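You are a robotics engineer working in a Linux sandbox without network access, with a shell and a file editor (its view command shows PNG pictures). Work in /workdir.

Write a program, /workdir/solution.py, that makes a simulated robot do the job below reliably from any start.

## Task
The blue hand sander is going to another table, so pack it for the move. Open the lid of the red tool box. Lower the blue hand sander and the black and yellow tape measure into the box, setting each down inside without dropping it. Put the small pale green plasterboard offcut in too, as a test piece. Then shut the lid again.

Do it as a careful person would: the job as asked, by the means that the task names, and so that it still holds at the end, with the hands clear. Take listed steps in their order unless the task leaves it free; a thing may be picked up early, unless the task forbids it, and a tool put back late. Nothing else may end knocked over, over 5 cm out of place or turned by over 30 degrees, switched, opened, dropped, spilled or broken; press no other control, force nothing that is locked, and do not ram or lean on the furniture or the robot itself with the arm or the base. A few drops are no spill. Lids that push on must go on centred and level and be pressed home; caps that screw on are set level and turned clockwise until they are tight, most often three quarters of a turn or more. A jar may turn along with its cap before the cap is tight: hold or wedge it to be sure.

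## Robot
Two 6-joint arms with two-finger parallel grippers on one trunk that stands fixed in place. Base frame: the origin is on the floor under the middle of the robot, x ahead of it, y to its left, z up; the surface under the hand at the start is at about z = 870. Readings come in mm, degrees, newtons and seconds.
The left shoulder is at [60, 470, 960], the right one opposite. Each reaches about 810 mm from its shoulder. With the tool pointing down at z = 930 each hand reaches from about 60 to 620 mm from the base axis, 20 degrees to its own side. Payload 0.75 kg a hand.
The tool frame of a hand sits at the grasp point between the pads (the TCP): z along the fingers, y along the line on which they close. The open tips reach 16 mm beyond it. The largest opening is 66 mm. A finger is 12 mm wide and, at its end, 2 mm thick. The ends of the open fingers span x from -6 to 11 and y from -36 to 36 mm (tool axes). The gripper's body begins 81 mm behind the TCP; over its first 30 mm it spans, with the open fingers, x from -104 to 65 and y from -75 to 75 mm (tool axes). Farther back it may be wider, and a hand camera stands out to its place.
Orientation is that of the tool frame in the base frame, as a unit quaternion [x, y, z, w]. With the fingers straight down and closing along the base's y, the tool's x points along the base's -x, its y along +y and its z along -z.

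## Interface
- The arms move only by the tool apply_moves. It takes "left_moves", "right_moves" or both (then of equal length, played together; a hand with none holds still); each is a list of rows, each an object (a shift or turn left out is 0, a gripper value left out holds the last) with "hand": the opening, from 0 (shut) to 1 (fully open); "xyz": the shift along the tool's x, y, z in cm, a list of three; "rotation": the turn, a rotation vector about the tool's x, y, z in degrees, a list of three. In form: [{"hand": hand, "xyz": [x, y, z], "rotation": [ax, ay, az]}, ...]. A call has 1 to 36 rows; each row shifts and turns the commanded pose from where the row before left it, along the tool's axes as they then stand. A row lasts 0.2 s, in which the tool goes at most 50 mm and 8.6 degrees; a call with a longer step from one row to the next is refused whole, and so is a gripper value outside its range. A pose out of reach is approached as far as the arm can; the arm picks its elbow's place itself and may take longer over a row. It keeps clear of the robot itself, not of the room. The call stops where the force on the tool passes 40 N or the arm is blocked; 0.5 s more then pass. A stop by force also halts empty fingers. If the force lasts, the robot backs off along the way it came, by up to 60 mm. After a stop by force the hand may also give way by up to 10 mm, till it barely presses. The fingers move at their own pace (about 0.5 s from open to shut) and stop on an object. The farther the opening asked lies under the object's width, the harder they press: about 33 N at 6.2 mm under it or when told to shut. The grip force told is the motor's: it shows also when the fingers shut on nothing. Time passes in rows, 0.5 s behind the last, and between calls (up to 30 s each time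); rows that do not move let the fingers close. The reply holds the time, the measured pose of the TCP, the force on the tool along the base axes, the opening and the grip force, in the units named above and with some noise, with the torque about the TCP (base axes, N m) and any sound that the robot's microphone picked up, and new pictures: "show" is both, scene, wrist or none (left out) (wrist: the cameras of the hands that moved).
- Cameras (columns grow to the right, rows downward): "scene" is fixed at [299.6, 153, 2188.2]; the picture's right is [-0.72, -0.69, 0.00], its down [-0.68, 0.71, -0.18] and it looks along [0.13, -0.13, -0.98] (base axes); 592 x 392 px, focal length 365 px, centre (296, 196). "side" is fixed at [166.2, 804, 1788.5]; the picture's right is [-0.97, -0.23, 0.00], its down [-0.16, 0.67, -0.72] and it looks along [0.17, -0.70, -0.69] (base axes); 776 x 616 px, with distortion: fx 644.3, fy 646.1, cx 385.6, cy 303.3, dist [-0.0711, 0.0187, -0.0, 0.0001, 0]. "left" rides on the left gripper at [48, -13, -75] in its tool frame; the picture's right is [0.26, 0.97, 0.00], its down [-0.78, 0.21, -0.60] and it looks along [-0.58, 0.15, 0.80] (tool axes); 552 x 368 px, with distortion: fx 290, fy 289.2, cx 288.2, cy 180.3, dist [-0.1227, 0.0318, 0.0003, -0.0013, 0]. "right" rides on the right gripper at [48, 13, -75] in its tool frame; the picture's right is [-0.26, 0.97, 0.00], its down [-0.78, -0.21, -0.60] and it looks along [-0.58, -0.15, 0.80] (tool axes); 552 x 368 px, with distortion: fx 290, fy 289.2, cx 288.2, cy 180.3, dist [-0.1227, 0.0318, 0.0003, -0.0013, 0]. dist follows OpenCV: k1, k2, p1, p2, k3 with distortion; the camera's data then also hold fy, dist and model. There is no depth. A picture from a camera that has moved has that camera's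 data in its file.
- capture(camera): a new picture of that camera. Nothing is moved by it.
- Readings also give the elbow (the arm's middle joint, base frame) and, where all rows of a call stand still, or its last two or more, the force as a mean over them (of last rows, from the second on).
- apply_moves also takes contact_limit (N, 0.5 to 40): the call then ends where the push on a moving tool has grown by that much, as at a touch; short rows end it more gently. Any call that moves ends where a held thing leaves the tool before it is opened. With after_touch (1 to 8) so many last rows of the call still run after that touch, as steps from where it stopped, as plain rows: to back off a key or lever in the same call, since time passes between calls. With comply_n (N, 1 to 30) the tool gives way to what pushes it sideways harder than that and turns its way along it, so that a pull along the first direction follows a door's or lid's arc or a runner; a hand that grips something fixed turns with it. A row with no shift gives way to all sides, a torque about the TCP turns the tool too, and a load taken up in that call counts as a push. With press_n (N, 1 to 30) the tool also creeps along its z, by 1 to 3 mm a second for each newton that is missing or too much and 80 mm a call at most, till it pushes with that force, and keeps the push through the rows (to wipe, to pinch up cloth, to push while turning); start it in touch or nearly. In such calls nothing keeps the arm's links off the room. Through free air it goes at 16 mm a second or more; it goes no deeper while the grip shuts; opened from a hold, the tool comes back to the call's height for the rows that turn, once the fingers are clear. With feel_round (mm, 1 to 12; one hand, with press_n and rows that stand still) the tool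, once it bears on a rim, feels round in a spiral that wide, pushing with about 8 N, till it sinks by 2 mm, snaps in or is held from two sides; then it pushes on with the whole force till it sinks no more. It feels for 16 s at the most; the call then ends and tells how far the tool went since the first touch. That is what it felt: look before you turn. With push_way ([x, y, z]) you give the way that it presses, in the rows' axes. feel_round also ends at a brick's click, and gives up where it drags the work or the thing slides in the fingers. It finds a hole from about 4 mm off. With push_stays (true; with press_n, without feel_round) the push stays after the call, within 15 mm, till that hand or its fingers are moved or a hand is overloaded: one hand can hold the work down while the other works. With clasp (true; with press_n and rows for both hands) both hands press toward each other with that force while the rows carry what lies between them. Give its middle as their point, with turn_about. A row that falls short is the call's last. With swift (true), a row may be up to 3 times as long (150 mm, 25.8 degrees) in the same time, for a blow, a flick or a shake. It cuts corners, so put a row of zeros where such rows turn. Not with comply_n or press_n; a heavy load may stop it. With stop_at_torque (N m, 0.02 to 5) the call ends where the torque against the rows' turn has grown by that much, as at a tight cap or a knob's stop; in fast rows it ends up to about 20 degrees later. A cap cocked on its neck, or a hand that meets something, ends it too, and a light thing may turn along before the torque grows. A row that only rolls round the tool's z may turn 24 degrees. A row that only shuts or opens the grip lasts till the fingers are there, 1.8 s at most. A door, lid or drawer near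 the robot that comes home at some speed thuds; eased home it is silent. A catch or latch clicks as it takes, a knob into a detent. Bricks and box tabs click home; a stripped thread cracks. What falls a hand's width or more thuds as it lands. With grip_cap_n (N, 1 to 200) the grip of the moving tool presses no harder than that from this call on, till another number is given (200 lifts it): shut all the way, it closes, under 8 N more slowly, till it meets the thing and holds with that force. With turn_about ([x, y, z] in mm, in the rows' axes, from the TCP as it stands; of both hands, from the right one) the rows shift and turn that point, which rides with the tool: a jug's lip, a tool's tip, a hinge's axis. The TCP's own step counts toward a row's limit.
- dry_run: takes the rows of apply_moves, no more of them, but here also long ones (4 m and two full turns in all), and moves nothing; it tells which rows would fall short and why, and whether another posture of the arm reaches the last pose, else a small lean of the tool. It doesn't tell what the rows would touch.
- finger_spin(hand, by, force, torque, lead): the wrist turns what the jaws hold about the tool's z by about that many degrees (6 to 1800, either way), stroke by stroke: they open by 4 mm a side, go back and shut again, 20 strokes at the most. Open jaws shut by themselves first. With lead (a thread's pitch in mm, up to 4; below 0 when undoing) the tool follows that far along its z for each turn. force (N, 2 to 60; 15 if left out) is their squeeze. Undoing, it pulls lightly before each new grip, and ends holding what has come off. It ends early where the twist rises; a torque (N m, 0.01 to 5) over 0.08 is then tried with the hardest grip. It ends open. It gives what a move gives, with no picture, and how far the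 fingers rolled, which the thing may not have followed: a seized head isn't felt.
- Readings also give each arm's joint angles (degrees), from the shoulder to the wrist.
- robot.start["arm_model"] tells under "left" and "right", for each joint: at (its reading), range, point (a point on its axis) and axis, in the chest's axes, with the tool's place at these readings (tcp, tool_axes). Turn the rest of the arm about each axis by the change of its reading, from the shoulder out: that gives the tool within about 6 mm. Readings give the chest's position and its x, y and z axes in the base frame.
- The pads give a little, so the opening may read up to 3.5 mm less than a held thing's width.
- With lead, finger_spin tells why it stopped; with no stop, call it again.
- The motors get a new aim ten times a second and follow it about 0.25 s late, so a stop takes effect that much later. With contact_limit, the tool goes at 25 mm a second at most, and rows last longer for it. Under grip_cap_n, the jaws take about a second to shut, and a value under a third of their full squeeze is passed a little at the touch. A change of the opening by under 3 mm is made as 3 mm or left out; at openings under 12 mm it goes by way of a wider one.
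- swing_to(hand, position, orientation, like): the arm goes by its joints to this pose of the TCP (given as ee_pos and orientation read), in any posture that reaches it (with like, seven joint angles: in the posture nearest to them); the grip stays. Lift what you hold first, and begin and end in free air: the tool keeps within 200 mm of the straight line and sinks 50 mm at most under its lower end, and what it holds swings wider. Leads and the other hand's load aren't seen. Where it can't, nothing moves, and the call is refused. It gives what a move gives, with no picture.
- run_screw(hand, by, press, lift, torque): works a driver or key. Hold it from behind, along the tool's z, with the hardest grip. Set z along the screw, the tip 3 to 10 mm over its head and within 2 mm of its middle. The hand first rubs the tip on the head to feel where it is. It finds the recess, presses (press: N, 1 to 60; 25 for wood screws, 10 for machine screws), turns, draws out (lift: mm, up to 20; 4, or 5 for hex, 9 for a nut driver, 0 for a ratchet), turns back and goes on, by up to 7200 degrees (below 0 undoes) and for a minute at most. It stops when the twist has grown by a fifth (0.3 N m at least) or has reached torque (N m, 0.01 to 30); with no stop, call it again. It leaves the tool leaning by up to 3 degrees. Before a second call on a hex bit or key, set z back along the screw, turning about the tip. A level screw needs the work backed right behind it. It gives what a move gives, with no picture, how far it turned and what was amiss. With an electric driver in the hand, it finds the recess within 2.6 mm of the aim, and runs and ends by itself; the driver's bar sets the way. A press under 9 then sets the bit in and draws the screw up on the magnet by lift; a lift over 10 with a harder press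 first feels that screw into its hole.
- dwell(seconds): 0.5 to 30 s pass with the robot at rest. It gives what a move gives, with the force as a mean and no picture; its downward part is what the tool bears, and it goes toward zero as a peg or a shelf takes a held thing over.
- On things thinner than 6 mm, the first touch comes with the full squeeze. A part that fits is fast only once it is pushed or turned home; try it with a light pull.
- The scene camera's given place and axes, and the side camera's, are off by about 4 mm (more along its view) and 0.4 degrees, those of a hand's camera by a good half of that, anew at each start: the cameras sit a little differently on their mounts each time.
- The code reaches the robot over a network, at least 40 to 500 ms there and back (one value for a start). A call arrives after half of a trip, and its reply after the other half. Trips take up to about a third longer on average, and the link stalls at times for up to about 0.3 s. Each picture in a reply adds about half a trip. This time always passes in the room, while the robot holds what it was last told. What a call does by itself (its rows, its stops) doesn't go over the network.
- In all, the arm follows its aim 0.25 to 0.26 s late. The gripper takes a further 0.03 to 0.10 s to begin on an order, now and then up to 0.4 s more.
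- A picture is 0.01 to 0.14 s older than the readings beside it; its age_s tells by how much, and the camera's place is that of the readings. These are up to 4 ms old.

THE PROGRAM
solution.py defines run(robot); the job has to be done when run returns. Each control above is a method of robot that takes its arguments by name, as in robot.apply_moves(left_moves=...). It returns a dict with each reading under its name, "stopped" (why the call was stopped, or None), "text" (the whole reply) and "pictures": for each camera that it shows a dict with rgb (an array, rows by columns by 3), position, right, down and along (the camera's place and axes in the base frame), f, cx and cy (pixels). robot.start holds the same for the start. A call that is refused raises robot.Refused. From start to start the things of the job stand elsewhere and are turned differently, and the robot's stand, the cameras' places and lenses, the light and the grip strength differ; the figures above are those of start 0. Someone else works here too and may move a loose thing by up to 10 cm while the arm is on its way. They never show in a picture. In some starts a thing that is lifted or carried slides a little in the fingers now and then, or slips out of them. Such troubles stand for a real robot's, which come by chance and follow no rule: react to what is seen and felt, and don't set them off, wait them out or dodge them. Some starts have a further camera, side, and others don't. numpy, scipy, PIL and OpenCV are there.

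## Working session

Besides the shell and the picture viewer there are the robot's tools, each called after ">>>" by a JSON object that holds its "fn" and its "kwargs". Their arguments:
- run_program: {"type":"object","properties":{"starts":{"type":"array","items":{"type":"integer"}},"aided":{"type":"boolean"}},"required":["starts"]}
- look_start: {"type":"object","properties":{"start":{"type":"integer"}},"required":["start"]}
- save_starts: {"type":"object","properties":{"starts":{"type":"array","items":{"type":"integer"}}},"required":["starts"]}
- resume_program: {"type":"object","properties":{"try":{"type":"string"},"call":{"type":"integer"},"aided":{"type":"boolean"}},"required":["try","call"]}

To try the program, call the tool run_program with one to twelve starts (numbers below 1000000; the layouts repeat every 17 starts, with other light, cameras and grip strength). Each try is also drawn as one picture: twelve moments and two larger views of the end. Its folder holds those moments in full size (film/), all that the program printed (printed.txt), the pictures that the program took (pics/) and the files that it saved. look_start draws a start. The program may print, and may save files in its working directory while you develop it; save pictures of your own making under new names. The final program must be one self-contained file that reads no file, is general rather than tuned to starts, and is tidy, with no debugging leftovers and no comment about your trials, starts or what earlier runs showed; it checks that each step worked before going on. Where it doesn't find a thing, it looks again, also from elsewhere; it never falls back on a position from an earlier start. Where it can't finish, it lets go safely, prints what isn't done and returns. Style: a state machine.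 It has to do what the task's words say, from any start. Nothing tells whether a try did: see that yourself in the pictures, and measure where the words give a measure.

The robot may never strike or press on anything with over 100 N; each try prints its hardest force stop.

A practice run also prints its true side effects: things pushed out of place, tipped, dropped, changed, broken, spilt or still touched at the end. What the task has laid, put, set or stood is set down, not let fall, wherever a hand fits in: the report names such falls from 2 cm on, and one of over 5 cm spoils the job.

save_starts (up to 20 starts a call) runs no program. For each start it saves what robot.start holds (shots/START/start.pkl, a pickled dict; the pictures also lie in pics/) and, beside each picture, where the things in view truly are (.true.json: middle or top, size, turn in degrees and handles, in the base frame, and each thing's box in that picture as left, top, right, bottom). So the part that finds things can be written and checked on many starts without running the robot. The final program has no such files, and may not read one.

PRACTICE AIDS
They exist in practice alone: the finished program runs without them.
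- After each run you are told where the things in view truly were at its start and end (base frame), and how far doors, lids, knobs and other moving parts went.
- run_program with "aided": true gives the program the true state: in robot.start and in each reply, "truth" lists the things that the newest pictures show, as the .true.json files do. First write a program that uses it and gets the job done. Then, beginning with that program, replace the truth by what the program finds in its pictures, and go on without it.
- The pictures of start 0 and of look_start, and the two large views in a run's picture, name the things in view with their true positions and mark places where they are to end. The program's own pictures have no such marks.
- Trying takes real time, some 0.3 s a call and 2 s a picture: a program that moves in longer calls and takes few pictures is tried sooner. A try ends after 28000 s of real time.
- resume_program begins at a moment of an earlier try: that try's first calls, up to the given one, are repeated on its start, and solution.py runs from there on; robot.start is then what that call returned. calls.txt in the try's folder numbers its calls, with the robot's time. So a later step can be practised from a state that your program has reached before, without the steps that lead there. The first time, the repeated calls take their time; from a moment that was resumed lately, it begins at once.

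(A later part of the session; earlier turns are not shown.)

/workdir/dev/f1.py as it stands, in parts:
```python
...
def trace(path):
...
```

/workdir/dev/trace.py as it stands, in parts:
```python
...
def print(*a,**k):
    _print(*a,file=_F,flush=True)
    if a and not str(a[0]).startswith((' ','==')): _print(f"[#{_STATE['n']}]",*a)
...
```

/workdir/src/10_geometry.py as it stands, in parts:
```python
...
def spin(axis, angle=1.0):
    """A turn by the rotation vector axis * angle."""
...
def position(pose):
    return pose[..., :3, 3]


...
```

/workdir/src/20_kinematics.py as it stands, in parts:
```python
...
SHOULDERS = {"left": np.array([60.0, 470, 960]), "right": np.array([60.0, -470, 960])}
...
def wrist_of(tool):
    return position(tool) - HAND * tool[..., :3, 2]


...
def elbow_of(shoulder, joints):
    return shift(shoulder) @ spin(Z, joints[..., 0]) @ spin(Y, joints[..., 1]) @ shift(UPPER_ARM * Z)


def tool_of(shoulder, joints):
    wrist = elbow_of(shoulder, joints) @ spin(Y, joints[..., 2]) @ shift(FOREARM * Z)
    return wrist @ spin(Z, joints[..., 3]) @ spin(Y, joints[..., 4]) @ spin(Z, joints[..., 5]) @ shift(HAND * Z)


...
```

```bash
cd /workdir; cut -c1-150 runs/012_start13/trace.txt | sed 's/  */ /g' | head -330
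```

```text
== survey #0
 #1 box True [369. -52. 870.] 6.5 0 q0.96 m180 x[ 1.3 0.8 -0.2 -0. 0. -0.3 1.3]
 hand sander True [441. 278. 870.] 38.2 False
 tape measure True [ 559. -431. 870.] 67.5 False
 plasterboard offcut True [ 734. -370. 870.] -21.2 False
== calibrate #1
 #2 t5 l travel<view_of_lid n21 p[ 284. 148. 1200.] e[-1.6 1.9 -0.8] r0.9 lag-0.8 g66.0 F[ -7 12 -14]
 calibrated left [ 2. -4.6 -0.3] [ 0. -0. 0. -2.3 -0.1 -0.8] q0.91 m197 x[-2.2 11.2 -2.6 2.6 -3.2 -7.5 -0. ]
 #4 t11 l travel<park n22 p[ 303. 469. 1160.] e[ 2.3 -0.9 0.9] r0.5 lag-2.4 g66.0 F[12 -1 8]
 #5 t15 r travel<view_of_lid n17 p[ 292. -235. 1204.] e[-2.5 -2.1 -1.3] r0.8 lag-1.3 g66.0 F[ -8 -8 -12]
 calibrated right [ 5.1 -18.3 0.5] [ 0. 0. 0. 2.3 -0.7 0. ] q0.86 m167 x[26.8 -4.3 -3.6 -0.7 -0.1 -8.9 -0. ]
 #7 t19 r travel<park n16 p[ 301. -468. 1161.] e[0.8 2. 2.5] r0.7 lag-0.7 g66.0 F[11 1 8]
== decide #7
 move plasterboard offcut False tilt 36 joints [ 17. 66. 32. -26. 55. 48.] spot [ 410. -580. 870.] 30.0
== approach #7
 #8 t29 r travel<approach n23 p[ 673. -349. 927.] e[-1.9 -2.3 -2.1] r1.0 lag-2.0 g66.0 F[-19 -8 0]
 #9 sight 9.54778864560596 [ 730. -362. 874.] -21.4 q0.91 m92 x[-4.1 7.7 3.9 0.3 -0.3 -0.2]
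 #10 t30 r travel<approach n1 p[ 671. -341. 928.] e[-0. -2.1 -5.5] r0.9 lag-17.9 g66.0 F[-1 -2 -4]
 #11 sight 1.1813067727800375 [ 729. -361. 874.] -21.2 q0.92 m88 x[-0.8 0.8 0.3 0.3 -0.2 0.2]
== pick #11
 #12 t32 r pick n2 p[ 691. -346. 915.] e[-1.6 1.9 -1.6] r0.3 lag-1.5 g66.0 F[-23 -8 -2]
 #13 t32 r settle<pick n1 p[ 694. -347. 917.] e[ 1.1 -0. -0.4] r0.2 lag-4.1 g66.0 F[10 4 3]
 #14 sight 1.491070722936283 [ 730. -362. 874.] -21.1 q0.94 m96 x[ 0.9 -1. -0.7 0.2 -0.5 0.1]
 #15 t33 r pick n1 p[ 703. -353. 916.] e[-0.6 -0.9 1.1] r0.3 lag-0.3 g66.0 F[-25 -9 -2]
 #16 t34 r land<pick n3 p[ 723. -360. 906.] e[-0.2 -0.2 0.9] r0.4 lag-0.5 g66.0 F[-28 -9 -2]
 #17 t35 r land<pick n1 p[ 723. -360. 903.] e[ 0.6 -0.5 0.6] r0.3 lag-0.7 g66.0 F[-24 -7 0]
 #18 t36 r land<pick n1 p[ 724. -360. 901.] e[ 1.2 -0.4 2.3] r0.4 lag0.9 g66.0 F[4 1 5]
 #19 t37 r land<pick n1 p[ 725. -360. 901.] e[ 2. -0.1 4.5] r0.4 lag3.1 g66.0 F[4 2 6]
 #20 t38 r land<pick n1 p[ 725. -360. 898.] e[ 1.9 -0.5 4.9] r0.4 lag3.5 g66.0 F[4 3 5]
 #21 t39 r land<pick n1 p[ 725. -360. 895.] e[ 2.2 -0.3 5.1] r0.3 lag3.7 g66.0 F[-1 1 6]
 #22 t39 r land<pick n1 p[ 726. -360. 895.] e[ 2.8 -0.1 8. ] r0.6 lag6.6 g65.3 F[ 5 2 10]
 #23 t40 r land<pick n1 p[ 726. -359. 895.] e[ 3.6 0.3 10.9] r0.8 lag9.5 g65.7 F[ 3 1 10]
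 #24 t41 r land<pick n1 p[ 727. -359. 895.] e[ 4.2 0.5 13.6] r1.1 lag12.2 g65.0 F[11 5 13]
 #25 t42 r pick n1 p[ 727. -359. 895.] e[ 3.8 0.2 10. ] r0.9 lag0.4 g65.7 F[5 4 7]
 #26 t44 r grip<pick n2 p[ 727. -359. 895.] e[ 3.8 0.5 10. ] r1.1 lag0.4 g48.8 F[2 2 4]
 #27 t46 r pick n7 p[ 725. -361. 946.] e[ 1.9 -0.9 -9.5] r1.0 lag-30.6 g48.8 F[19 7 -3]
== carry #27
 #28 box True [369. -52. 870.] 6.5 0 q0.95 m179 x[-0.4 0.4 -0.2 -0. 0. -0.2 1.9]
 #29 t54 r travel<carry n35 p[ 404. -583. 947.] e[1. 0.4 3.8] r0.5 lag3.8 g48.8 F[ 1 -1 7]
== set_down #29
 #30 t55 r set_down n3 p[ 404. -584. 928.] e[0.8 0.1 4.2] r0.5 lag4.1 g48.8 F[ 1 -1 7]
 #31 t56 r land<set_down n4 p[ 405. -583. 901.] e[1.5 1.1 3.5] r0.8 lag3.4 g48.8 F[ 1 -1 6]
 #32 t57 r land<set_down n1 p[ 406. -583. 899.] e[2.3 0.6 4.1] r0.6 lag4.1 g48.8 F[ 1 -2 8]
 #33 t58 r land<set_down n1 p[ 406. -584. 895.] e[2.3 0.1 3.6] r0.7 lag3.5 g48.8 F[ 1 -2 6]
 #34 t58 r land<set_down n1 p[ 405. -583. 893.] e[2.1 0.5 4.1] r0.6 lag4.1 g48.8 F[ 1 -2 7]
 #35 t59 r land<set_down n1 p[ 405. -583. 890.] e[2. 0.5 4.1] r0.6 lag4.0 g48.8 F[ 1 -3 6]
 #36 t60 r land<set_down n1 p[ 407. -584. 889.] e[3.2 0.2 6.7] r0.9 lag6.5 g48.8 F[-1 0 10]
 #37 t61 r land<set_down n1 p[ 407. -584. 888.] e[3.8 0.1 8. ] r1.2 lag7.9 g48.8 F[-3 -2 17]
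 #38 t62 r land<set_down n1 p[ 408. -584. 887.] e[ 4.3 0. 10.9] r1.5 lag10.7 g48.8 F[-6 -1 20]
 #39 t63 r grip<set_down n2 p[ 408. -583. 888.] e[0. 0. 0.] r0.0 lag0.0 g55.8 F[ 0 -3 3]
set_down: the right arm stopped short: stopped in row 1 (right hand): the force on the tool passed its limit at 40 N (the readings are from after the 
== recover #39
 #40 t64 l wait<recover n2 p[ 299. 470. 1161.] e[-1.3 -0.5 2.1] r0.8 lag-1.2 g66.0 F[4 1 4]
 #41 t65 r wait<recover n2 p[ 408. -583. 888.] e[-0. -0.2 -0. ] r0.2 lag0.0 g55.4 F[-2 1 -1]
 #42 t68 r back_off<recover n12 p[ 406. -582. 965.] e[-2.5 1.7 -4.8] r0.4 lag-9.7 g55.4 F[ 1 0 -10]
== carry #42
 #43 box True [369. -52. 870.] 6.5 0 q0.96 m180 x[-0.3 0.4 -0.1 -0. 0. -0.1 1.7]
 #44 t69 r travel<carry n2 p[ 404. -583. 949.] e[0.6 0.9 5.3] r0.7 lag5.2 g55.4 F[2 0 8]
== set_down #44
 #45 t70 r set_down n3 p[ 404. -584. 928.] e[ 0.4 -0.1 4.2] r0.6 lag4.1 g55.4 F[ 1 -2 7]
 #46 t72 r land<set_down n4 p[ 405. -585. 900.] e[ 1.1 -0.8 2.8] r0.8 lag2.8 g55.4 F[ 1 -1 7]
 #47 t72 r land<set_down n1 p[ 405. -584. 898.] e[ 1.2 -0.2 3.4] r0.7 lag3.4 g55.4 F[ 2 -2 7]
 #48 t73 r land<set_down n1 p[ 405. -585. 895.] e[ 2. -0.8 3.9] r0.7 lag3.8 g55.4 F[ 1 -1 7]
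 #49 t74 r land<set_down n1 p[ 405. -585. 892.] e[ 1.8 -1. 3.8] r0.8 lag3.8 g55.4 F[ 1 -2 6]
 #50 t75 r land<set_down n1 p[ 405. -584. 889.] e[ 1.3 -0.5 3.2] r0.7 lag3.2 g55.4 F[ 2 -1 6]
 #51 t75 r land<set_down n1 p[ 405. -584. 888.] e[ 1.9 -0.5 5.5] r1.0 lag5.4 g55.1 F[ 1 -3 9]
 #52 t76 r land<set_down n1 p[ 405. -585. 888.] e[ 2. -1.2 8.3] r1.2 lag8.2 g55.8 F[-3 -4 16]
 #53 t77 r land<set_down n1 p[ 405. -585. 888.] e[ 2.1 -1.6 11.1] r1.4 lag10.9 g56.1 F[-10 -3 22]
 #54 t78 r grip<set_down n2 p[ 407. -589. 888.] e[ 3.3 -5.2 11.1] r2.0 lag10.9 g65.3 F[-8 0 16]
 #55 t80 r set_down n8 p[ 383. -592. 948.] e[-2.4 2.5 -3.6] r0.4 lag-8.2 g66.0 F[ 2 1 -10]
 #56 t81 r grip<set_down n2 p[ 383. -592. 949.] e[-2.3 2.1 -3.2] r0.4 lag-7.8 g66.0 F[ 1 0 -9]
== survey #56
 #57 t85 r travel<park n16 p[ 302. -469. 1155.] e[ 1.2 0.8 -3.5] r0.5 lag-6.6 g66.0 F[ 3 -2 -7]
 #58 box True [369. -52. 870.] 6.6 0 q0.95 m178 x[-0.2 0.1 -0.1 -0. 0. -0. 0.6]
 hand sander True [441. 278. 870.] 38.2 False
 tape measure True [ 560. -432. 870.] 69.6 False
 plasterboard offcut True [ 415. -580. 870.] 30.0 False
== decide #58
== raise_lid #58
 #59 t93 l grip<raise_lid n2 p[ 298. 469. 1161.] e[-1.9 -0.7 1.8] r0.7 lag-1.4 g50.2 F[-5 2 -7]
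 #60 t101 l travel<raise_lid n36 p[ 229. 149. 1155.] e[ 31.2 23.8 123.9] r9.9 lag125.3 g50.2 F[ 0 -1 5]
 #61 t103 l travel<raise_lid n7 p[ 199. 125. 1034.] e[ 1.6 -0.6 2.5] r0.7 lag2.5 g50.2 F[-1 -1 6]
 #62 t107 r travel<view_of_lid n17 p[ 297. -235. 1201.] e[-1.1 0.5 -4.8] r1.3 lag-4.7 g66.0 F[ -8 -9 -11]
 #63 seen ('[371. -51. 872.] 6.6', np.float64(-1.4)) q0.88 m171 x[-1.6 1. 2. -0. 1.1 0. 2.6]
 #64 t111 r travel<take_handle n14 p[ 370. -142. 1117.] e[-0.9 0.4 -0.5] r1.3 lag-0.4 g66.0 F[2 1 7]
 #65 t112 r grip<take_handle n2 p[ 371. -142. 1117.] e[-0.3 0.5 -0.9] r1.2 lag-0.8 g56.1 F[0 2 6]
 #66 t112 r take_handle<raise_lid n2 p[ 373. -118. 1095.] e[ 1.2 -2.1 -0.6] r1.2 lag-0.6 g56.1 F[1 0 6]
 #67 t114 r take_handle<raise_lid n5 p[ 372. -81. 1070.] e[-0.7 -0.2 3.1] r0.6 lag3.2 g55.8 F[-8 -8 5]
 #68 t115 r grip<take_handle n2 p[ 370. -79. 1068.] e[-2.5 1.7 0.6] r0.2 lag0.7 g22.1 F[-6 -4 4]
 #69 t121 r swing_handle<turn_by_handle n24 p[ 400. -73. 1092.] e[ -7.5 3.5 -11.1] r2.2 lag-10.9 g21.8 F[-23 -12 -9]
 #70 t122 r swing_handle<turn_by_handle n3 p[ 411. -72. 1099.] e[ -6.6 4.1 -10.3] r1.7 lag-10.2 g21.8 F[-23 -13 -10]
== prop_lid #70
 #71 box True [379. -49. 870.] 7.8 23.0 q0.89 m109 x[ 9.6 2.9 -0.1 -0. 0. 1.3 1.3]
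 #72 t123 l prop_lid n2 p[ 230. 127. 1031.] e[ 1.2 -0.9 -3.7] r1.0 lag-10.7 g50.2 F[ -3 -14 -6]
 #73 t124 l settle<prop_lid n1 p[ 230. 129. 1033.] e[ 1.2 0.6 -0.8] r0.3 lag-11.0 g50.2 F[-1 -8 -6]
 #74 t126 l prop_lid n6 p[ 289. 136. 1034.] e[ 0. -0.5 0. ] r0.3 lag-10.5 g50.2 F[ 0 -11 -7]
 #75 t127 l prop_lid n4 p[ 289. 137. 1051.] e[ 0.6 1.3 -5.5] r0.8 lag-15.9 g49.8 F[ 0 -1 -10]
 #76 t128 l settle<prop_lid n1 p[ 289. 136. 1053.] e[ 0.9 0.1 -3.5] r0.9 lag-18.8 g49.5 F[ 1 2 -13]
 #77 t129 r grip<leave_handle n2 p[ 417. -75. 1101.] e[-0.9 0.7 -8.4] r1.3 lag-8.3 g55.8 F[-18 -10 -8]
 #78 t131 r leave_handle<prop_lid n5 p[ 441. -133. 1149.] e[ 0.3 2.3 -9.6] r1.5 lag-9.5 g55.8 F[-18 -7 -11]
 #79 t135 r travel<leave_handle n18 p[ 302. -467. 1158.] e[1.6 2.8 0.1] r0.8 lag-3.1 g55.8 F[11 2 8]
 #80 t136 r grip<leave_handle n2 p[ 301. -468. 1158.] e[0. 2. 0.1] r0.6 lag-3.1 g66.0 F[11 2 8]
 #81 box True [379. -49. 870.] 7.6 24.2 q0.91 m166 x[ 0. 0.4 -0.2 -0. 0. -0.3 1.1]
== swing_open #81
 #82 t139 l turn_on_finger<swing_open n11 p[ 353. 143. 1141.] e[-2. -2.2 -3.6] r0.6 lag-18.8 g49.8 F[-2 -2 -9]
 #83 t140 l settle<turn_on_finger n1 p[ 355. 144. 1144.] e[ 0.2 -1.7 -0.6] r0.6 lag-19.0 g50.2 F[-1 -2 -9]
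 #84 t144 l grip<turn_by_side_wall n2 p[ 355. 142. 1147.] e[-0. -3.8 2.3] r0.5 lag-16.1 g5.6 F[ 3 -6 -2]
 #85 t148 l turn_by_side_wall<swing_open n17 p[ 505. 159. 1168.] e[-0.8 -3.4 -3.2] r1.5 lag-14.7 g5.6 F[-12 12 -8]
 #86 t150 l grip<turn_by_side_wall n2 p[ 508. 160. 1174.] e[ 2.1 -2. 2.3] r0.8 lag-9.2 g50.2 F[-5 4 -4]
 #87 t152 l leave_lid<swing_open n8 p[ 425. 149. 1177.] e[ 3.4 -2.1 5.5] r0.5 lag-14.0 g50.2 F[ 8 -16 1]
 #88 t153 l grip<leave_lid n2 p[ 424. 149. 1177.] e[ 2.5 -1.9 5.4] r0.5 lag-14.1 g66.0 F[ 6 -12 0]
== survey #88
 #89 t159 l travel<park n25 p[ 302. 470. 1154.] e[ 1.9 -0.6 -4.4] r0.4 lag-7.6 g66.0 F[ 3 0 -6]
 #90 box True [381. -42. 870.] 6.8 105 q0.67 m141 x[ 1.8 6.5 -0.1 -0. -0. -0.8 0.3]
 hand sander True [441. 278. 870.] 38.1 False
 tape measure True [ 559. -431. 870.] 70.0 False
 plasterboard offcut True [ 415. -580. 870.] 29.8 False
== decide #90
 move hand sander True tilt 0 joints [-28. 26. 83. 0. 71. -66.] spot [-35. 85. 5.] -90.0
== approach #90
 #91 t165 l travel<approach n12 p[ 419. 263. 1006.] e[0.2 2.2 1. ] r0.3 lag1.0 g66.0 F[-9 6 -2]
 #92 sight 4.553321009553094 [437. 278. 868.] 37.9 q0.97 m181 x[-2.1 2.6 -1.8 1.7 -2. -0.2]
== pick #92
 #93 t166 l pick n2 p[423. 267. 979.] e[ 0.8 -0.6 3.9] r0.4 lag3.9 g66.0 F[ 0 -1 5]
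 #94 t167 l settle<pick n1 p[424. 267. 975.] e[ 1.2 -0.5 -0.5] r0.3 lag3.1 g66.0 F[ 1 -2 6]
 #95 sight 1.3282739343225438 [436. 278. 868.] 37.7 q0.91 m161 x[ 1.1 1.1 -0.5 1.9 -2. -0.2]
 #96 t168 l pick n1 p[429. 270. 968.] e[ 0.8 -1.1 -0. ] r0.3 lag3.6 g66.0 F[ 0 -2 5]
 #97 t170 l pick n5 p[429. 271. 931.] e[ 1. -0.8 -1.3] r0.3 lag2.3 g66.0 F[0 0 6]
 #98 t171 l grip<pick n2 p[429. 271. 931.] e[ 1.5 -0.9 -2. ] r0.2 lag1.6 g25.7 F[ 8 -4 12]
 #99 t173 l pick n7 p[427. 272. 988.] e[ -0.3 0.3 -14.9] r1.5 lag-19.5 g25.4 F[ 2 0 -10]
== carry #99
 #100 box True [381. -42. 870.] 6.8 105 q0.68 m141 x[ 4.2 1.5 -0.1 -0. -0. 0.2 0.3]
 #101 t182 l travel<carry n36 p[ 307. 120. 1156.] e[-28.2 72.6 55.7] r9.2 lag55.8 g25.4 F[-10 15 -16]
 #102 t184 l travel<carry n8 p[ 336. 48. 1094.] e[ 0.9 0.6 -6.3] r1.3 lag-6.2 g25.4 F[-12 20 -13]
 #103 box True [381. -42. 870.] 6.8 105 q0.75 m137 x[-0.4 0.2 -0.1 -0. 0. -0. 0.2]
== set_down #103
 #104 t185 l set_down n3 p[ 337. 47. 1077.] e[ 2. -0.5 -3.4] r0.8 lag-3.3 g25.4 F[-7 11 -6]
 #105 t187 l set_down n4 p[ 337. 47. 1032.] e[ 1.8 -1.1 -8.3] r1.1 lag-20.6 g25.4 F[ 13 -22 6]
 #106 t189 l set_down n6 p[336. 47. 972.] e[ 1.2 -0.8 -8.3] r1.3 lag-19.2 g25.4 F[ 12 -17 2]
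 #107 t190 l land<set_down n4 p[336. 48. 948.] e[ 0.8 -0.2 -5.9] r0.8 lag-5.9 g25.4 F[ 2 -6 2]
 #108 t191 l land<set_down n1 p[336. 48. 945.] e[ 1.1 0.3 -6.2] r0.8 lag-6.2 g25.4 F[ 2 -2 3]
 #109 t192 l land<set_down n1 p[336. 48. 943.] e[ 1.1 -0.3 -4.5] r0.5 lag-4.5 g25.4 F[ 2 -3 3]
 #110 t192 l land<set_down n1 p[336. 48. 942.] e[ 1.1 -0.3 -3.4] r0.5 lag-3.4 g25.4 F[ 2 -4 4]
 #111 t193 l land<set_down n1 p[336. 48. 938.] e[ 0.8 -0.1 -4. ] r0.5 lag-4.0 g25.4 F[ 2 -4 3]
 #112 t194 l land<set_down n1 p[336. 48. 937.] e[ 1. -0.3 -1.5] r0.5 lag-1.5 g25.4 F[-4 4 3]
 #113 t195 l land<set_down n1 p[336. 48. 936.] e[ 1.2 -0.1 -0.1] r0.5 lag-0.1 g25.4 F[-5 5 5]
 #114 t196 l land<set_down n1 p[337. 47. 935.] e[ 1.8 -1.3 2.1] r0.4 lag2.1 g25.4 F[ 1 -3 10]
 #115 t196 l land<set_down n1 p[337. 47. 934.] e[ 1.7 -1.4 4.4] r0.4 lag4.4 g25.4 F[ 5 -11 16]
 #116 t197 l land<set_down n1 p[337. 46. 933.] e[ 1.7 -2. 6.3] r0.5 lag6.3 g25.4 F[ 6 -8 16]
 #117 t198 l land<set_down n1 p[337. 46. 932.] e[ 1.9 -2.3 7.9] r0.6 lag7.9 g25.1 F[ 3 -6 18]
 #118 t199 l land<set_down n1 p[337. 45. 930.] e[ 2. -2.6 8.7] r0.8 lag8.7 g24.8 F[ 5 -8 18]
 #119 t200 l land<set_down n1 p[337. 45. 928.] e[ 2. -3.1 10.2] r1.0 lag10.2 g24.4 F[ 2 -6 18]
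 #120 t200 l land<set_down n1 p[337. 45. 927.] e[ 2.1 -3.3 12.2] r1.1 lag12.2 g24.1 F[ 1 -4 18]
 #121 t201 l land<set_down n1 p[337. 44. 925.] e[ 2.1 -3.8 13.2] r1.3 lag13.2 g23.8 F[ 2 -5 19]
 #122 t202 l land<set_down n1 p[337. 44. 924.] e[ 2.1 -3.7 15.1] r1.5 lag15.1 g23.4 F[ 0 -3 19]
 #123 t203 l land<set_down n1 p[338. 44. 922.] e[ 2.3 -4.4 16. ] r1.7 lag16.0 g23.1 F[ 1 -4 18]
 #124 t203 l land<set_down n1 p[337. 43. 920.] e[ 2.2 -4.6 17. ] r1.8 lag17.0 g22.8 F[ 0 -1 20]
 #125 t204 l land<set_down n1 p[338. 43. 917.] e[ 2.3 -4.9 17.1] r1.8 lag17.1 g22.1 F[-2 -3 19]
 #126 t205 l land<set_down n1 p[338. 43. 914.] e[ 2.3 -5.4 17. ] r1.8 lag17.1 g21.4 F[-1 -3 19]
 #127 t206 l land<set_down n1 p[337. 42. 911.] e[ 2.2 -5.6 16.9] r1.9 lag17.0 g20.8 F[ 1 -4 20]
set_down: the left hand found nothing to rest on
== recover #127
 #128 t207 l wait<recover n2 p[338. 42. 910.] e[ 2.3 -5.5 16.3] r1.9 lag16.4 g20.5 F[-2 -1 18]
 #129 t208 r wait<recover n2 p[ 298. -469. 1159.] e[-3. 1. 1.1] r0.8 lag-2.1 g66.0 F[0 0 0]
 #130 t213 l back_off<recover n22 p[ 338. 47. 1070.] e[ 2.9 -1.4 -12.8] r1.7 lag-25.0 g20.5 F[ 0 2 -10]
== carry #130
 #131 box True [381. -42. 870.] 6.8 105 q0.74 m135 x[-0.4 0. -0.1 -0. 0. -0. 0.3]
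 #132 t214 l travel<carry n1 p[ 338. 46. 1085.] e[ 2.9 -1.5 -15.3] r2.3 lag-27.3 g20.5 F[ 3 -3 -7]
 #133 box True [381. -42. 870.] 6.7 105 q0.74 m135 x[-0.5 0.1 -0.1 -0. 0. -0.1 0.3]
== set_down #133
 #134 t215 l set_down n3 p[ 338. 47. 1077.] e[ 2.6 -0.9 -3. ] r0.9 lag-2.9 g20.5 F[-4 7 -2]
 #135 t217 l set_down n4 p[ 338. 45. 1033.] e[ 2.7 -2.6 -7.4] r1.2 lag-19.6 g20.5 F[ 14 -21 6]
 #136 t218 l settle<set_down n1 p[ 336. 47. 1027.] e[ 0.2 -1.5 -12.7] r0.8 lag-24.6 g20.5 F[ 16 -25 6]
 #137 t219 l set_down n6 p[334. 49. 970.] e[ -0.9 0.7 -10.4] r0.4 lag-19.5 g20.5 F[ 11 -18 1]
 #138 t221 l land<set_down n4 p[335. 49. 950.] e[-0.4 0.7 -4.4] r0.3 lag-4.4 g20.5 F[ 2 -3 3]
 #139 t222 l land<set_down n1 p[334. 49. 947.] e[-0.9 0.8 -3.9] r0.3 lag-3.9 g20.5 F[ 1 -3 4]
 #140 t222 l land<set_down n1 p[335. 48. 946.] e[-0.4 0.3 -2.4] r0.5 lag-2.4 g20.5 F[ 1 -2 3]
 #141 t223 l land<set_down n1 p[335. 48. 943.] e[-0.1 0. -1.9] r0.7 lag-1.9 g20.5 F[ 0 -2 5]
 #142 t224 l land<set_down n1 p[334. 49. 939.] e[-1. 1.4 -3.1] r0.4 lag-3.1 g20.5 F[ 2 -3 4]
 #143 t225 l land<set_down n1 p[335. 50. 937.] e[-0.3 2. -2.4] r0.5 lag-2.4 g20.5 F[ 1 -2 5]
 #144 t225 l land<set_down n1 p[336. 49. 934.] e[ 0.2 1.2 -1.7] r0.7 lag-1.7 g20.5 F[ 0 -2 4]
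 #145 t226 l land<set_down n1 p[335. 50. 931.] e[-0.1 2. -2.2] r0.6 lag-2.2 g20.5 F[ 1 -2 4]
 #146 t227 l land<set_down n1 p[335. 50. 928.] e[-0.3 2.3 -1.9] r0.6 lag-1.9 g20.5 F[ 0 -2 4]
 #147 t228 l land<set_down n1 p[335. 50. 925.] e[-0.5 2.5 -2.3] r0.6 lag-2.3 g20.5 F[ 0 -1 3]
 #148 t228 l land<set_down n1 p[335. 50. 922.] e[-0.1 2.1 -1.9] r0.6 lag-1.9 g20.5 F[ 1 -3 3]
 #149 t229 l land<set_down n1 p[335. 50. 919.] e[ 0.1 2. -1.5] r0.6 lag-1.5 g20.5 F[ 0 -2 3]
 #150 t230 l land<set_down n1 p[335. 51. 917.] e[-0.2 2.5 -1. ] r0.6 lag-1.0 g20.5 F[ 0 -2 4]
 #151 t231 l land<set_down n1 p[335. 50. 914.] e[-0.1 2.2 -1.2] r0.8 lag-1.2 g20.5 F[ 0 -2 4]
 #152 t232 l land<set_down n1 p[335. 51. 911.] e[ 0. 2.9 -1.1] r0.6 lag-1.1 g20.5 F[ 1 -1 4]
 #153 t232 l land<set_down n1 p[336. 51. 910.] e[0.3 2.7 0.6] r0.8 lag0.7 g20.5 F[ 5 -4 8]
 #154 t233 l land<set_down n1 p[336. 50. 909.] e[0.5 2.4 3.4] r0.9 lag3.5 g20.5 F[ 4 -6 15]
 #155 t234 l land<set_down n1 p[337. 50. 909.] e[1.2 1.7 6.3] r1.2 lag6.3 g20.5 F[ 4 -6 17]
 #156 t235 l grip<set_down n2 p[336. 50. 903.] e[ 0.7 2.3 -0. ] r0.8 lag0.0 g48.2 F[ 1 -2 5]
 #157 t239 l set_down n18 p[ 336. 49. 1084.] e[ 0.3 0.6 -10.7] r0.4 lag-22.4 g48.2 F[ 11 -16 6]
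 #158 t240 l grip<set_down n2 p[ 336. 48. 1085.] e[ 0.4 0.4 -9.5] r0.3 lag-21.2 g66.0 F[ 11 -15 6]
== survey #158
 #159 t245 l travel<park n22 p[ 304. 468. 1160.] e[ 3.9 -2.5 0.9] r0.8 lag-2.4 g66.0 F[11 -1 7]
 #160 box True [381. -43. 870.] 6.8 105 q0.68 m141 x[ 4.3 2. -0.1 -0. -0. -0. 0.3]
 hand sander True [336. 38. 875.] -83.2 True
 tape measure True [ 559. -432. 870.] 69.6 False
 plasterboard offcut True [ 415. -580. 870.] 29.5 False
== decide #160
 move tape measure True tilt 12 joints [ 2. 39. 68. 12. 69. -71.] spot [ 35. -25. 5.] 45.0
== approach #160
 #161 t250 r travel<approach n17 p[ 545. -461. 980.] e[-3. 1.8 -1.4] r0.9 lag-1.3 g66.0 F[-18 2 -4]
 #162 sight 4.9927178982275935 [ 561. -432. 870.] 74.5 q0.53 m36 x[ 0.6 -0.7 0.4 0.3 0.6 5. ]
== pick #162
 #163 t252 r pick n2 p[ 554. -451. 956.] e[-1.7 -1.4 -0.3] r0.8 lag-0.2 g66.0 F[-12 -1 0]
 #164 sight 2.2247105052264877 [ 559. -432. 870.] 72.3 q0.57 m38 x[-0.5 0.7 -0.6 0.4 -0.8 -2.2]
 #165 t253 r pick n1 p[ 557. -442. 953.] e[ 0.5 -1.4 1.7] r0.4 lag1.7 g66.0 F[ 4 -1 6]
 #166 t254 r settle<pick n1 p[ 557. -441. 952.] e[ 0.7 -0.9 0.7] r0.4 lag2.0 g66.0 F[ 2 -2 6]
 #167 t255 r pick n5 p[ 560. -435. 917.] e[ 0.9 -1.6 0.8] r0.5 lag2.3 g66.0 F[ 3 -1 7]
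 #168 t256 r grip<pick n2 p[ 559. -435. 916.] e[ 0.2 -1.2 -0.6] r0.5 lag0.9 g31.7 F[-2 -2 6]
 #169 t258 r pick n7 p[ 558. -433. 970.] e[ -1.2 0.1 -16.9] r1.8 lag-26.9 g31.7 F[ 2 0 -11]
== carry #169
 #170 box True [381. -43. 870.] 6.8 105 q0.68 m141 x[-0.5 -0. -0.1 -0. -0. 0. 0.3]
 #171 t267 r travel<carry n36 p[ 405. -80. 1097.] e[-12.9 -16. 15.2] r2.2 lag15.4 g31.7 F[-14 -19 -14]
 #172 t268 r travel<carry n3 p[ 417. -66. 1071.] e[ -0.7 -1.4 -10.9] r2.2 lag-10.7 g31.7 F[-17 -19 -13]
 #173 box True [381. -43. 870.] 6.8 105 q0.71 m129 x[ 0.2 -0.1 -0.1 -0. 0. -0. 0. ]
== set_down #173
 #174 t269 r set_down n3 p[ 419. -64. 1053.] e[ 0.2 0.8 -9. ] r1.4 lag-8.8 g31.7 F[-16 -20 -13]
 #175 t271 r set_down n4 p[ 419. -64. 1012.] e[ 0.6 0.4 -9.5] r1.7 lag-23.3 g31.7 F[15 20 6]
 #176 t272 r set_down n6 p[419. -65. 949.] e[ 0.2 -0.3 -13.1] r1.8 lag-20.0 g31.7 F[10 14 2]
 #177 t274 r land<set_down n4 p[418. -66. 929.] e[-0.5 -1.9 -7.1] r1.5 lag-7.0 g31.7 F[3 4 4]
 #178 t275 r land<set_down n1 p[418. -66. 928.] e[-0.1 -1.3 -5.2] r1.4 lag-5.1 g31.7 F[2 3 3]
 #179 t275 r land<set_down n1 p[418. -66. 925.] e[-0.3 -1.4 -5.3] r1.3 lag-5.2 g31.7 F[3 2 4]
 #180 t276 r land<set_down n1 p[418. -66. 922.] e[-0.2 -1.9 -5.3] r1.4 lag-5.2 g31.7 F[2 1 6]
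 #181 t277 r land<set_down n1 p[419. -66. 921.] e[ 0.5 -1.2 -2.7] r1.2 lag-2.6 g31.7 F[4 4 8]
 #182 t278 r land<set_down n1 p[419. -65. 920.] e[ 1. -0.5 -0.7] r0.9 lag-0.6 g31.7 F[ 6 6 10]
 #183 t278 r land<set_down n1 p[420. -65. 920.] e[ 1.3 -0.2 2. ] r0.8 lag2.1 g31.7 F[ 7 11 15]
 #184 t279 r land<set_down n1 p[420. -64. 920.] e[1.9 0.4 4.7] r0.7 lag4.8 g31.7 F[ 7 10 16]
 #185 t280 r land<set_down n1 p[420. -64. 920.] e[2.1 0.6 7.8] r0.7 lag7.8 g31.7 F[ 6 9 18]
 #186 t281 r grip<set_down n2 p[419. -66. 910.] e[ 1. -1.2 -2.3] r0.8 lag-2.2 g50.8 F[0 1 4]
 #187 t285 r set_down n16 p[ 415. -71. 1065.] e[ 1.2 -0.6 -10.7] r1.4 lag-24.1 g50.8 F[6 7 1]
 #188 t286 r grip<set_down n2 p[ 415. -70. 1067.] e[ 1.2 0.1 -8.8] r1.1 lag-22.3 g65.7 F[-3 -4 -9]
== survey #188
 #189 t291 r travel<park n20 p[ 303. -469. 1158.] e[ 2.1 1.3 -0.6] r0.7 lag-3.8 g65.7 F[12 2 6]
 #190 box True [381. -42. 870.] 6.8 105 q0.68 m142 x[ 4.9 2.2 -0.1 -0. -0. 0.1 0.3]
 hand sander True [336. 38. 875.] -83.2 True
 tape measure True [419. -63. 875.] 51.8 True
 plasterboard offcut True [ 415. -580. 870.] 29.8 False
== decide #190
 move plasterboard offcut True tilt 12 joints [-10. 27. 94. -8. 69. -36.] spot [ -15. -115. 5.] 60.0
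== approach #190
 #191 t295 r travel<approach n12 p[ 416. -580. 963.] e[1.4 0.3 4.6] r0.5 lag4.6 g65.7 F[2 1 6]
 #192 sight 2.7140977451223103 [ 415. -583. 869.] 30.4 q0.87 m127 x[-0.4 -2.4 -1.3 -0.2 0.4 0.6]
== pick #192
 #193 t296 r pick n2 p[ 419. -582. 932.] e[ 1. -1.2 4.6] r0.3 lag4.6 g65.7 F[3 1 6]
 #194 t297 r settle<pick n1 p[ 419. -582. 926.] e[ 0.9 -1. -1.1] r0.1 lag3.1 g65.7 F[2 1 6]
 #195 sight 1.9131737766050925 [ 414. -582. 867.] 30.3 q0.96 m131 x[-0.3 0.9 -1.6 -0. 0. -0. ]
 #196 t298 r pick n1 p[ 422. -578. 916.] e[-1.1 -1.5 -1. ] r0.4 lag3.1 g65.7 F[-3 0 5]
 #197 t299 r settle<pick n1 p[ 423. -577. 915.] e[ 0.1 -0.4 -1.8] r0.2 lag-0.6 g65.7 F[2 0 2]
 #198 t300 r land<pick n3 p[ 418. -578. 901.] e[1.4 1.9 0.3] r0.5 lag3.5 g65.7 F[2 1 6]
 #199 t301 r land<pick n1 p[ 418. -578. 898.] e[1.5 1.8 0.4] r0.4 lag3.6 g65.7 F[2 0 7]
 #200 t302 r land<pick n1 p[ 418. -579. 895.] e[1.1 1.6 0.5] r0.5 lag3.7 g65.7 F[2 1 6]
 #201 t302 r land<pick n1 p[ 418. -579. 892.] e[1.7 1.5 0.6] r0.4 lag3.8 g65.7 F[2 1 6]
 #202 t303 r land<pick n1 p[ 419. -579. 890.] e[2.1 1.5 0.7] r0.4 lag3.9 g65.7 F[2 0 6]
 #203 t304 r land<pick n1 p[ 419. -580. 887.] e[1.9 0.5 1.6] r0.5 lag4.8 g65.3 F[2 0 9]
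 #204 t305 r land<pick n1 p[ 419. -580. 887.] e[2.3 0.3 4.1] r0.9 lag7.3 g65.0 F[ 6 0 16]
 #205 t306 r land<pick n1 p[ 419. -580. 887.] e[ 2.5 -0.1 6.9] r1.1 lag10.1 g64.4 F[ 4 1 20]
 #206 t306 r land<pick n1 p[ 419. -580. 886.] e[ 2.7 -0.2 9.7] r1.3 lag12.9 g64.4 F[ 2 1 24]
 #207 t307 r pick n1 p[ 419. -580. 887.] e[2.4 0.1 6. ] r1.3 lag3.1 g64.7 F[ 3 0 10]
 #208 t309 r grip<pick n2 p[ 420. -582. 887.] e[ 3.3 -1.5 6. ] r1.4 lag3.1 g49.2 F[ 3 -1 7]
 #209 t311 r pick n7 p[ 415. -579. 942.] e[-1.8 1.2 -8.9] r0.8 lag-12.6 g49.2 F[ 0 0 -9]
== carry #209
 #210 box True [381. -43. 870.] 6.8 105 q0.68 m142 x[ 4.6 1.7 -0.1 -0. 0. 0. 0.3]
 #211 t319 r travel<carry n36 p[ 427. -270. 1064.] e[ 45.9 -113.5 13.2] r9.4 lag13.4 g49.2 F[-16 -12 -10]
 #212 t322 r travel<carry n11 p[ 381. -159. 1048.] e[ 0.1 -3.2 -3. ] r1.0 lag-2.9 g49.2 F[-12 -14 -5]
 #213 box True [381. -43. 870.] 6.8 105 q0.70 m131 x[ 4.6 1.4 -0.1 -0. -0. 0.1 0.3]
== set_down #213
 #214 t324 r set_down n3 p[ 382. -157. 1025.] e[ 1. -0.5 -5.6] r1.1 lag-16.7 g49.2 F[16 19 6]
 #215 t325 r set_down n4 p[ 382. -158. 984.] e[ 1. -1.2 -6.4] r1.2 lag-16.9 g49.2 F[16 17 4]
 #216 t327 r set_down n6 p[ 381. -158. 930.] e[ 0.2 -1.8 -0.7] r0.6 lag-0.6 g49.2 F[2 2 6]
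 #217 t328 r land<set_down n4 p[ 382. -158. 904.] e[ 0.7 -1.7 -0.4] r0.6 lag-0.3 g49.2 F[2 2 7]
 #218 t329 r land<set_down n1 p[ 382. -158. 901.] e[ 0.5 -1.9 -0.6] r0.6 lag-0.5 g49.2 F[1 3 6]
 #219 t330 r land<set_down n1 p[ 382. -158. 898.] e[ 1. -1.7 -1.2] r0.6 lag-1.1 g49.2 F[1 2 5]
 #220 t330 r land<set_down n1 p[ 382. -159. 895.] e[ 1.1 -2.4 -0.6] r0.6 lag-0.5 g49.2 F[2 3 5]
 #221 t331 r land<set_down n1 p[ 382. -159. 891.] e[ 1.3 -2.3 -1.3] r0.6 lag-1.2 g49.2 F[2 2 5]
 #222 t332 r land<set_down n1 p[ 383. -158. 890.] e[ 1.6 -2. 0.1] r0.7 lag0.2 g49.2 F[2 3 8]
 #223 t333 r land<set_down n1 p[ 383. -158. 889.] e[ 1.8 -1.8 2.7] r0.6 lag2.8 g49.2 F[ 3 4 10]
 #224 t333 r land<set_down n1 p[ 383. -158. 889.] e[ 2. -1.7 5.6] r0.7 lag5.7 g48.8 F[ 2 5 17]
 #225 t335 r grip<set_down n2 p[ 380. -156. 889.] e[-1. 0.8 5.3] r0.6 lag5.4 g65.0 F[-6 -2 14]
 #226 t338 r set_down n16 p[ 385. -152. 1040.] e[ 0.7 -2.3 -4.7] r0.9 lag-4.6 g66.0 F[-16 -19 -9]
 #227 t339 r grip<set_down n2 p[ 385. -152. 1041.] e[ 0.7 -2.1 -4.4] r0.9 lag-4.3 g66.0 F[-15 -17 -10]
== survey #227
 #228 t344 r travel<park n20 p[ 301. -468. 1158.] e[0.8 2.1 0. ] r0.8 lag-3.1 g66.0 F[ 9 1 10]
 #229 box True [383. -43. 870.] 7.4 105 q0.68 m142 x[ 1.3 -0.1 -0.1 -0. -0. 0.5 0.3]
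 hand sander True [337. 37. 875.] -82.6 True
 tape measure True [421. -63. 875.] 52.4 True
 plasterboard offcut True [ 383. -159. 875.] 67.4 True
== decide #229
== take_open_lid #229
 #230 t346 l grip<take_open_lid n2 p[ 299. 469. 1161.] e[-1.1 -1.3 2.4] r0.8 lag-0.9 g50.2 F[-3 -1 -6]
 #231 t351 l travel<take_open_lid n25 p[ 421. 161. 1165.] e[1.3 1.8 1.5] r0.8 lag1.5 g50.2 F[0 0 4]
 #232 box True [383. -43. 870.] 7.3 105 q0.67 m128 x[ 4.6 2.5 -0. -0. 0. 0.1 0.2]
 #233 t352 l take_open_lid n3 p[ 469. 165. 1161.] e[-1.2 -1.1 -2.8] r0.6 lag-2.8 g50.2 F[-9 11 -2]
 #234 t353 l settle<take_open_lid n1 p[ 472. 164. 1160.] e[ 1.7 -1.9 -3. ] r0.6 lag-11.4 g50.2 F[-3 2 -5]
 #235 t354 l settle<take_open_lid n1 p[ 472. 164. 1161.] e[ 1.7 -1.9 -2.6] r0.6 lag-16.7 g50.2 F[ 8 -10 -1]
 #236 t355 l settle<take_open_lid n1 p[ 471. 167. 1162.] e[ 1.4 0.4 -1. ] r0.3 lag-17.3 g50.2 F[ 9 -11 -2]
 #237 t357 l take_open_lid n6 p[ 516. 176. 1168.] e[-3.9 3.2 4.7] r1.4 lag-2.8 g50.2 F[-10 10 -3]
 #238 t357 l settle<take_open_lid n1 p[ 520. 172. 1163.] e[ 0.2 -0.4 -0.5] r0.3 lag-3.8 g50.2 F[-7 8 -2]
 #239 t362 l grip<turn_by_side_wall n2 p[ 518. 165. 1164.] e[-1.5 -7.2 0.9] r1.1 lag-2.4 g5.3 F[-5 0 1]
 #240 t367 l turn_by_side_wall<take_open_lid n21 p[ 358. 146. 1141.] e[ 3.7 1.4 10. ] r1.3 lag5.9 g5.6 F[1 2 8]
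 #241 t368 l turn_by_side_wall<take_open_lid n2 p[ 350. 145. 1134.] e[4. 1.2 9.8] r1.5 lag6.5 g5.6 F[0 2 8]
 #242 t370 l grip<turn_by_side_wall n2 p[ 349. 144. 1125.] e[2.6 0.3 0.7] r0.7 lag-2.6 g49.5 F[ 0 -2 4]
== lower_lid #242
 #243 t372 l turn_on_finger<lower_lid n10 p[ 297. 144. 1056.] e[3.5 0.1 2.6] r0.6 lag-0.8 g49.5 F[ 0 -1 4]
 #244 t373 l settle<turn_on_finger n1 p[ 295. 144. 1053.] e[ 1.4 0.3 -0.7] r0.7 lag-1.7 g49.8 F[ 1 -2 4]
 #245 t377 r travel<view_of_lid n16 p[ 329. -227. 1228.] e[-0.3 -0.6 -3.1] r1.2 lag-2.9 g66.0 F[-10 -10 -13]
 #246 seen ('[386. -38. 872.] 7.3', np.float64(21.3)) q0.79 m145 x[ 3.1 3.4 2.3 0.1 -0.3 1.6 0.3]
 #247 t380 r travel<take_handle n13 p[ 437. -125. 1152.] e[ 0.7 -1.4 -3. ] r1.3 lag-2.9 g66.0 F[-6 -2 1]
 #248 t381 r grip<take_handle n2 p[ 437. -125. 1150.] e[ 1.5 -0.7 -5.2] r1.3 lag-5.1 g56.1 F[-6 -3 0]
 #249 t382 r take_handle<lower_lid n2 p[ 433. -100. 1131.] e[ 2.9 -2.5 -2.1] r0.8 lag-2.1 g56.1 F[3 1 6]
 #250 t383 r settle<take_handle n1 p[ 431. -98. 1129.] e[ 1. 0. -4.3] r0.7 lag-14.3 g56.1 F[13 7 8]
 #251 t384 r settle<take_handle n1 p[ 431. -96. 1127.] e[ 0.5 1.5 -5.7] r0.3 lag-22.8 g56.1 F[18 10 7]
 #252 t385 r settle<take_handle n1 p[ 429. -96. 1132.] e[-1.3 1.2 -1.4] r0.2 lag-23.6 g56.1 F[17 11 6]
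 #253 t386 r take_handle<lower_lid n5 p[ 421. -64. 1113.] e[-2.2 -0.6 8.6] r1.1 lag-2.2 g56.1 F[2 0 5]
 #254 t387 r grip<take_handle n2 p[ 420. -63. 1111.] e[-3.5 0.3 7.1] r1.1 lag-3.7 g21.8 F[-9 -7 1]
== ease_shut #254
 #255 t389 l ease_shut n3 p[ 293. 143. 1036.] e[-0.8 -0.4 1.5] r0.3 lag0.5 g49.5 F[ 0 -2 5]
 #256 t391 l leave_lid<ease_shut n8 p[ 211. 136. 1033.] e[ 1.5 3.4 -1.8] r0.5 lag-2.9 g49.5 F[ 4 10 2]
 #257 t392 l grip<leave_lid n2 p[ 211. 136. 1032.] e[ 1.1 3.3 -2.2] r0.5 lag-3.3 g65.7 F[3 9 3]
 #258 t397 r swing_handle<turn_by_handle n18 p[ 392. -65. 1084.] e[0. 0. 0.] r0.0 lag0.0 g0.0 F[-4 -3 -4] heard: click
ease_shut: the right arm stopped short: stopped in row 18 (right hand): the held thing left the tool; the commanded pose is now the measured one
== recover #258
 #259 t398 l wait<recover n2 p[ 210. 135. 1033.] e[ 0.7 2.6 -1.8] r0.5 lag-2.9 g65.7 F[0 1 0]
 #260 t398 r wait<recover n2 p[ 392. -65. 1085.] e[-0. -0.1 0.1] r0.0 lag0.1 g0.0 F[-4 -3 -3]
 #261 t399 l grip<recover n2 p[ 210. 135. 1033.] e[ 0.7 2.6 -1.7] r0.5 lag-2.8 g65.7 F[0 0 0]
 #262 t400 l grip<recover n2 p[ 210. 135. 1033.] e[ 0.7 2.6 -1.7] r0.6 lag-2.8 g65.7 F[0 2 1]
 #263 t402 r grip<recover n2 p[ 392. -65. 1085.] e[ 0.3 -0.2 0.4] r0.2 lag0.4 g55.8 F[-3 -2 -2]
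```

```bash
cd /workdir/dev; cat f1.py; cat lib.py; python3 f1.py ../runs/01[12]_start* 2>&1 | tail -40
```

```text
from lib import *
import pickle
def trace(path):
    start,log=pickle.load(open(path,'rb'))
    cmd={s:handpose(start,s) for s in SHOULDERS}; prev={s:joints_of(SHOULDERS[s],cmd[s]) for s in SHOULDERS}
    out=[];n=0
    for m,k,r in log:
        if m=='state': continue
        n+=1
        if m!='apply_moves': continue
        for s in SHOULDERS:
            if s+'_moves' not in k: continue
            qs=[joints_of(SHOULDERS[s],cmd[s])]
            for row in k[s+'_moves']:
                cmd[s]=cmd[s]@shift(np.array(row.get('xyz',[0,0,0]))*10.)@spin(np.array(row.get('rotation',[0,0,0]),float))
                qs.append(joints_of(SHOULDERS[s],cmd[s]))
            q=joints_of(SHOULDERS[s],handpose(r,s))
            out.append((n,s,np.array(qs),q,prev[s],r)); prev[s]=q
            if r['stopped']: cmd[s]=handpose(r,s)
    return out
if __name__=='__main__':
  np.set_printoptions(precision=1,formatter={'float':lambda v:f'{v:6.1f}'})
  for n,s,qs,q,p,r in trace(sys.argv[1]):
    if s==sys.argv[2]: print(f'{n:3d}',q,'cmd-q',qs[-1]-q,'last',qs[-1]-qs[max(0,len(qs)-4)], 'q3',r[s+'_joint angles'][2])
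import sys,glob; sys.path.insert(0,'/workdir/dev')
from common import *
for _f in sorted(glob.glob('/workdir/src/*.py')): exec(compile(open(_f).read(),_f,'exec'))
np.set_printoptions(suppress=True,linewidth=200,precision=2)
def draw(view,fit,sc=1):
    im=cv2.resize(view.rgb.astype(np.uint8),None,fx=sc,fy=sc,interpolation=cv2.INTER_CUBIC)
    if fit is not None and fit.quality>0:
        for (u,v),s,m in zip(*fit.marks):
            cv2.circle(im,(int((u+.5)*sc),int((v+.5)*sc)),1 if sc>1 else 0,(0,255,0) if s>.5 and abs(m)<1 else (255,0,255),-1)
    return im
def wire(im,view,parts,sc=1,col=(0,255,255)):
    for pts,_ in parts:
        w=view.outline(pts,3)[0]
        for u,v in view.pixels(view.local(w@pts)): cv2.circle(im,(int((u+.5)*sc),int((v+.5)*sc)),0,col,-1)
    return im
def joint(views,model,shape,sdoubt,guesses,doubt,reach,spacing=3,rounds=3):
    shape=np.array(shape,float); ns=len(shape)
    for it in range(rounds):
        H=np.zeros((ns,ns)); g=np.zeros(ns); fits=[]
        for k,v in enumerate(views):
            f=Fit(v,lambda x:model(k,x[:ns],x[ns:]),np.r_[shape,guesses[k]],np.r_[sdoubt,doubt],reach,spacing); fits.append(f)
            if f.quality<0.3: continue
            I=np.linalg.inv(np.linalg.inv(f.certainty)[:ns,:ns]); g+=I@(f.x[:ns]-shape); H+=I-np.diag(np.array(sdoubt,float)**-2)
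        shape=shape+np.linalg.solve(H+np.diag(np.array(sdoubt,float)**-2),g)
        print(shape,np.round(np.mean([f.quality for f in fits]),3))
    return shape,fits
def handpose(r,side):
    T=shift(np.array(r[side+'_ee_pos'])); T[:3,:3]=Rotation.from_quat(r[side+'_orientation']).as_matrix(); return T
def truebox(t):
    l=t["fitter's tool box lid"]; v=np.array(l['pivot'])-np.array(l['handles'][0]); a1=np.arctan2(v[1],v[0])
    a2=np.arctan2(-l['axis'][0],l['axis'][1]); a=(a1+a2)/2
    c=(np.array(l['pivot'])+np.array(l['handles'][0]))/2
    return shift([c[0],c[1],870.])@spin(Z,np.degrees(a))
def truepose(t):
    return shift([*t['centre'][:2],t['foot_top_z'][0]])@spin(Z,t['yaw'])
Traceback (most recent call last):
  File "/workdir/dev/f1.py", line 23, in <module>
    for n,s,qs,q,p,r in trace(sys.argv[1]):
                        ~~~~~^^^^^^^^^^^^^
  File "/workdir/dev/f1.py", line 4, in trace
    start,log=pickle.load(open(path,'rb'))
                          ~~~~^^^^^^^^^^^
IsADirectoryError: [Errno 21] Is a directory: '../runs/011_start1'
```

```bash
cd /workdir/dev; cat > f2.py <<'E'
from f1 import *
import re
np.set_printoptions(precision=2)
def torques(s,q):
    sh=SHOULDERS[s]; T=tool_of(sh,q); w=wrist_of(T); e=position(elbow_of(sh,q)); h=w+0.45*(position(T)-w)
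    rad=spin(Z,q[0])[:3,0]
    r=lambda p,o:(p-o)@rad/1000
    return np.array([r(e,sh),r(w,e),r(h,w)])
rows=[]
for d in sorted(glob.glob('../runs/01[012]_start*')):
    lines={}
    for l in open(d+'/trace.txt'):
        m=re.match(r'   #(\d+) t\d+ . (\S+)',l)
        if m: lines[int(m.group(1))]=m.group(2)
    for n,s,qs,q,p,r in trace(d+'/log.pkl'):
        w=lines.get(n,'')
        if r['stopped'] or r[s+'_finger_gap']<55 or not any(w.startswith(k) for k in('travel','pick','take_handle<','settle<pick','leave')): continue
        if len(qs)==37: continue
        mv=q-p; last=qs[-1]-qs[max(0,len(qs)-4)]
        rows.append((d,s,q,qs[-1]-q,last,mv,torques(s,q)))
print(len(rows))
for j in range(6):
  for sg in(1,-1):
    R=[r for r in rows if r[4][j]*sg>1.0 and abs(r[5][j])>1]
    y=np.array([r[3][j] for r in R]); A=np.array([[1,*r[6]] for r in R])
    c=np.linalg.lstsq(A,y,rcond=None)[0]; res=y-A@c
    per={}
    for r,e in zip(R,res): per.setdefault((r[0],r[1]),[]).append(e)
    within=np.sqrt(np.mean([np.var(v) for v in per.values() if len(v)>2]))
    print(j,sg,len(R),f'mean {y.mean():.2f} sd {y.std():.2f} fit',c,f'res {res.std():.2f} within {within:.2f}')
E
python3 f2.py
```

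```text
847
0 1 240 mean 0.10 sd 0.34 fit [-3.63 -0.73 13.43 -3.12] res 0.29 within 0.22
0 -1 243 mean -0.20 sd 0.36 fit [  3.17   0.38 -11.99   3.18] res 0.34 within 0.24
1 1 349 mean 0.34 sd 0.43 fit [-0.46 -1.97  3.61 -0.04] res 0.41 within 0.27
1 -1 208 mean -1.08 sd 0.51 fit [ 1.1  -4.38 -7.76 -3.51] res 0.34 within 0.21
2 1 308 mean 0.47 sd 0.40 fit [-0.31  0.85  2.61 -0.38] res 0.38 within 0.27
2 -1 194 mean -0.36 sd 0.53 fit [ 0.15  1.9  -2.62  0.9 ] res 0.51 within 0.42
3 1 96 mean 0.51 sd 0.43 fit [-1.26  0.58  5.36 11.8 ] res 0.35 within 0.30
3 -1 97 mean -0.35 sd 0.45 fit [  6.98   1.18 -25.35 -12.04] res 0.39 within 0.27
4 1 171 mean 0.29 sd 0.30 fit [-2.75 -1.06 10.68 -2.23] res 0.28 within 0.20
4 -1 335 mean -0.42 sd 0.33 fit [-0.6   0.03  0.59  0.1 ] res 0.33 within 0.25
5 1 154 mean 0.22 sd 0.38 fit [-3.25 -0.87 12.08  6.01] res 0.36 within 0.28
5 -1 153 mean -0.35 sd 0.36 fit [-0.36 -0.14  0.31 -6.59] res 0.34 within 0.29
```

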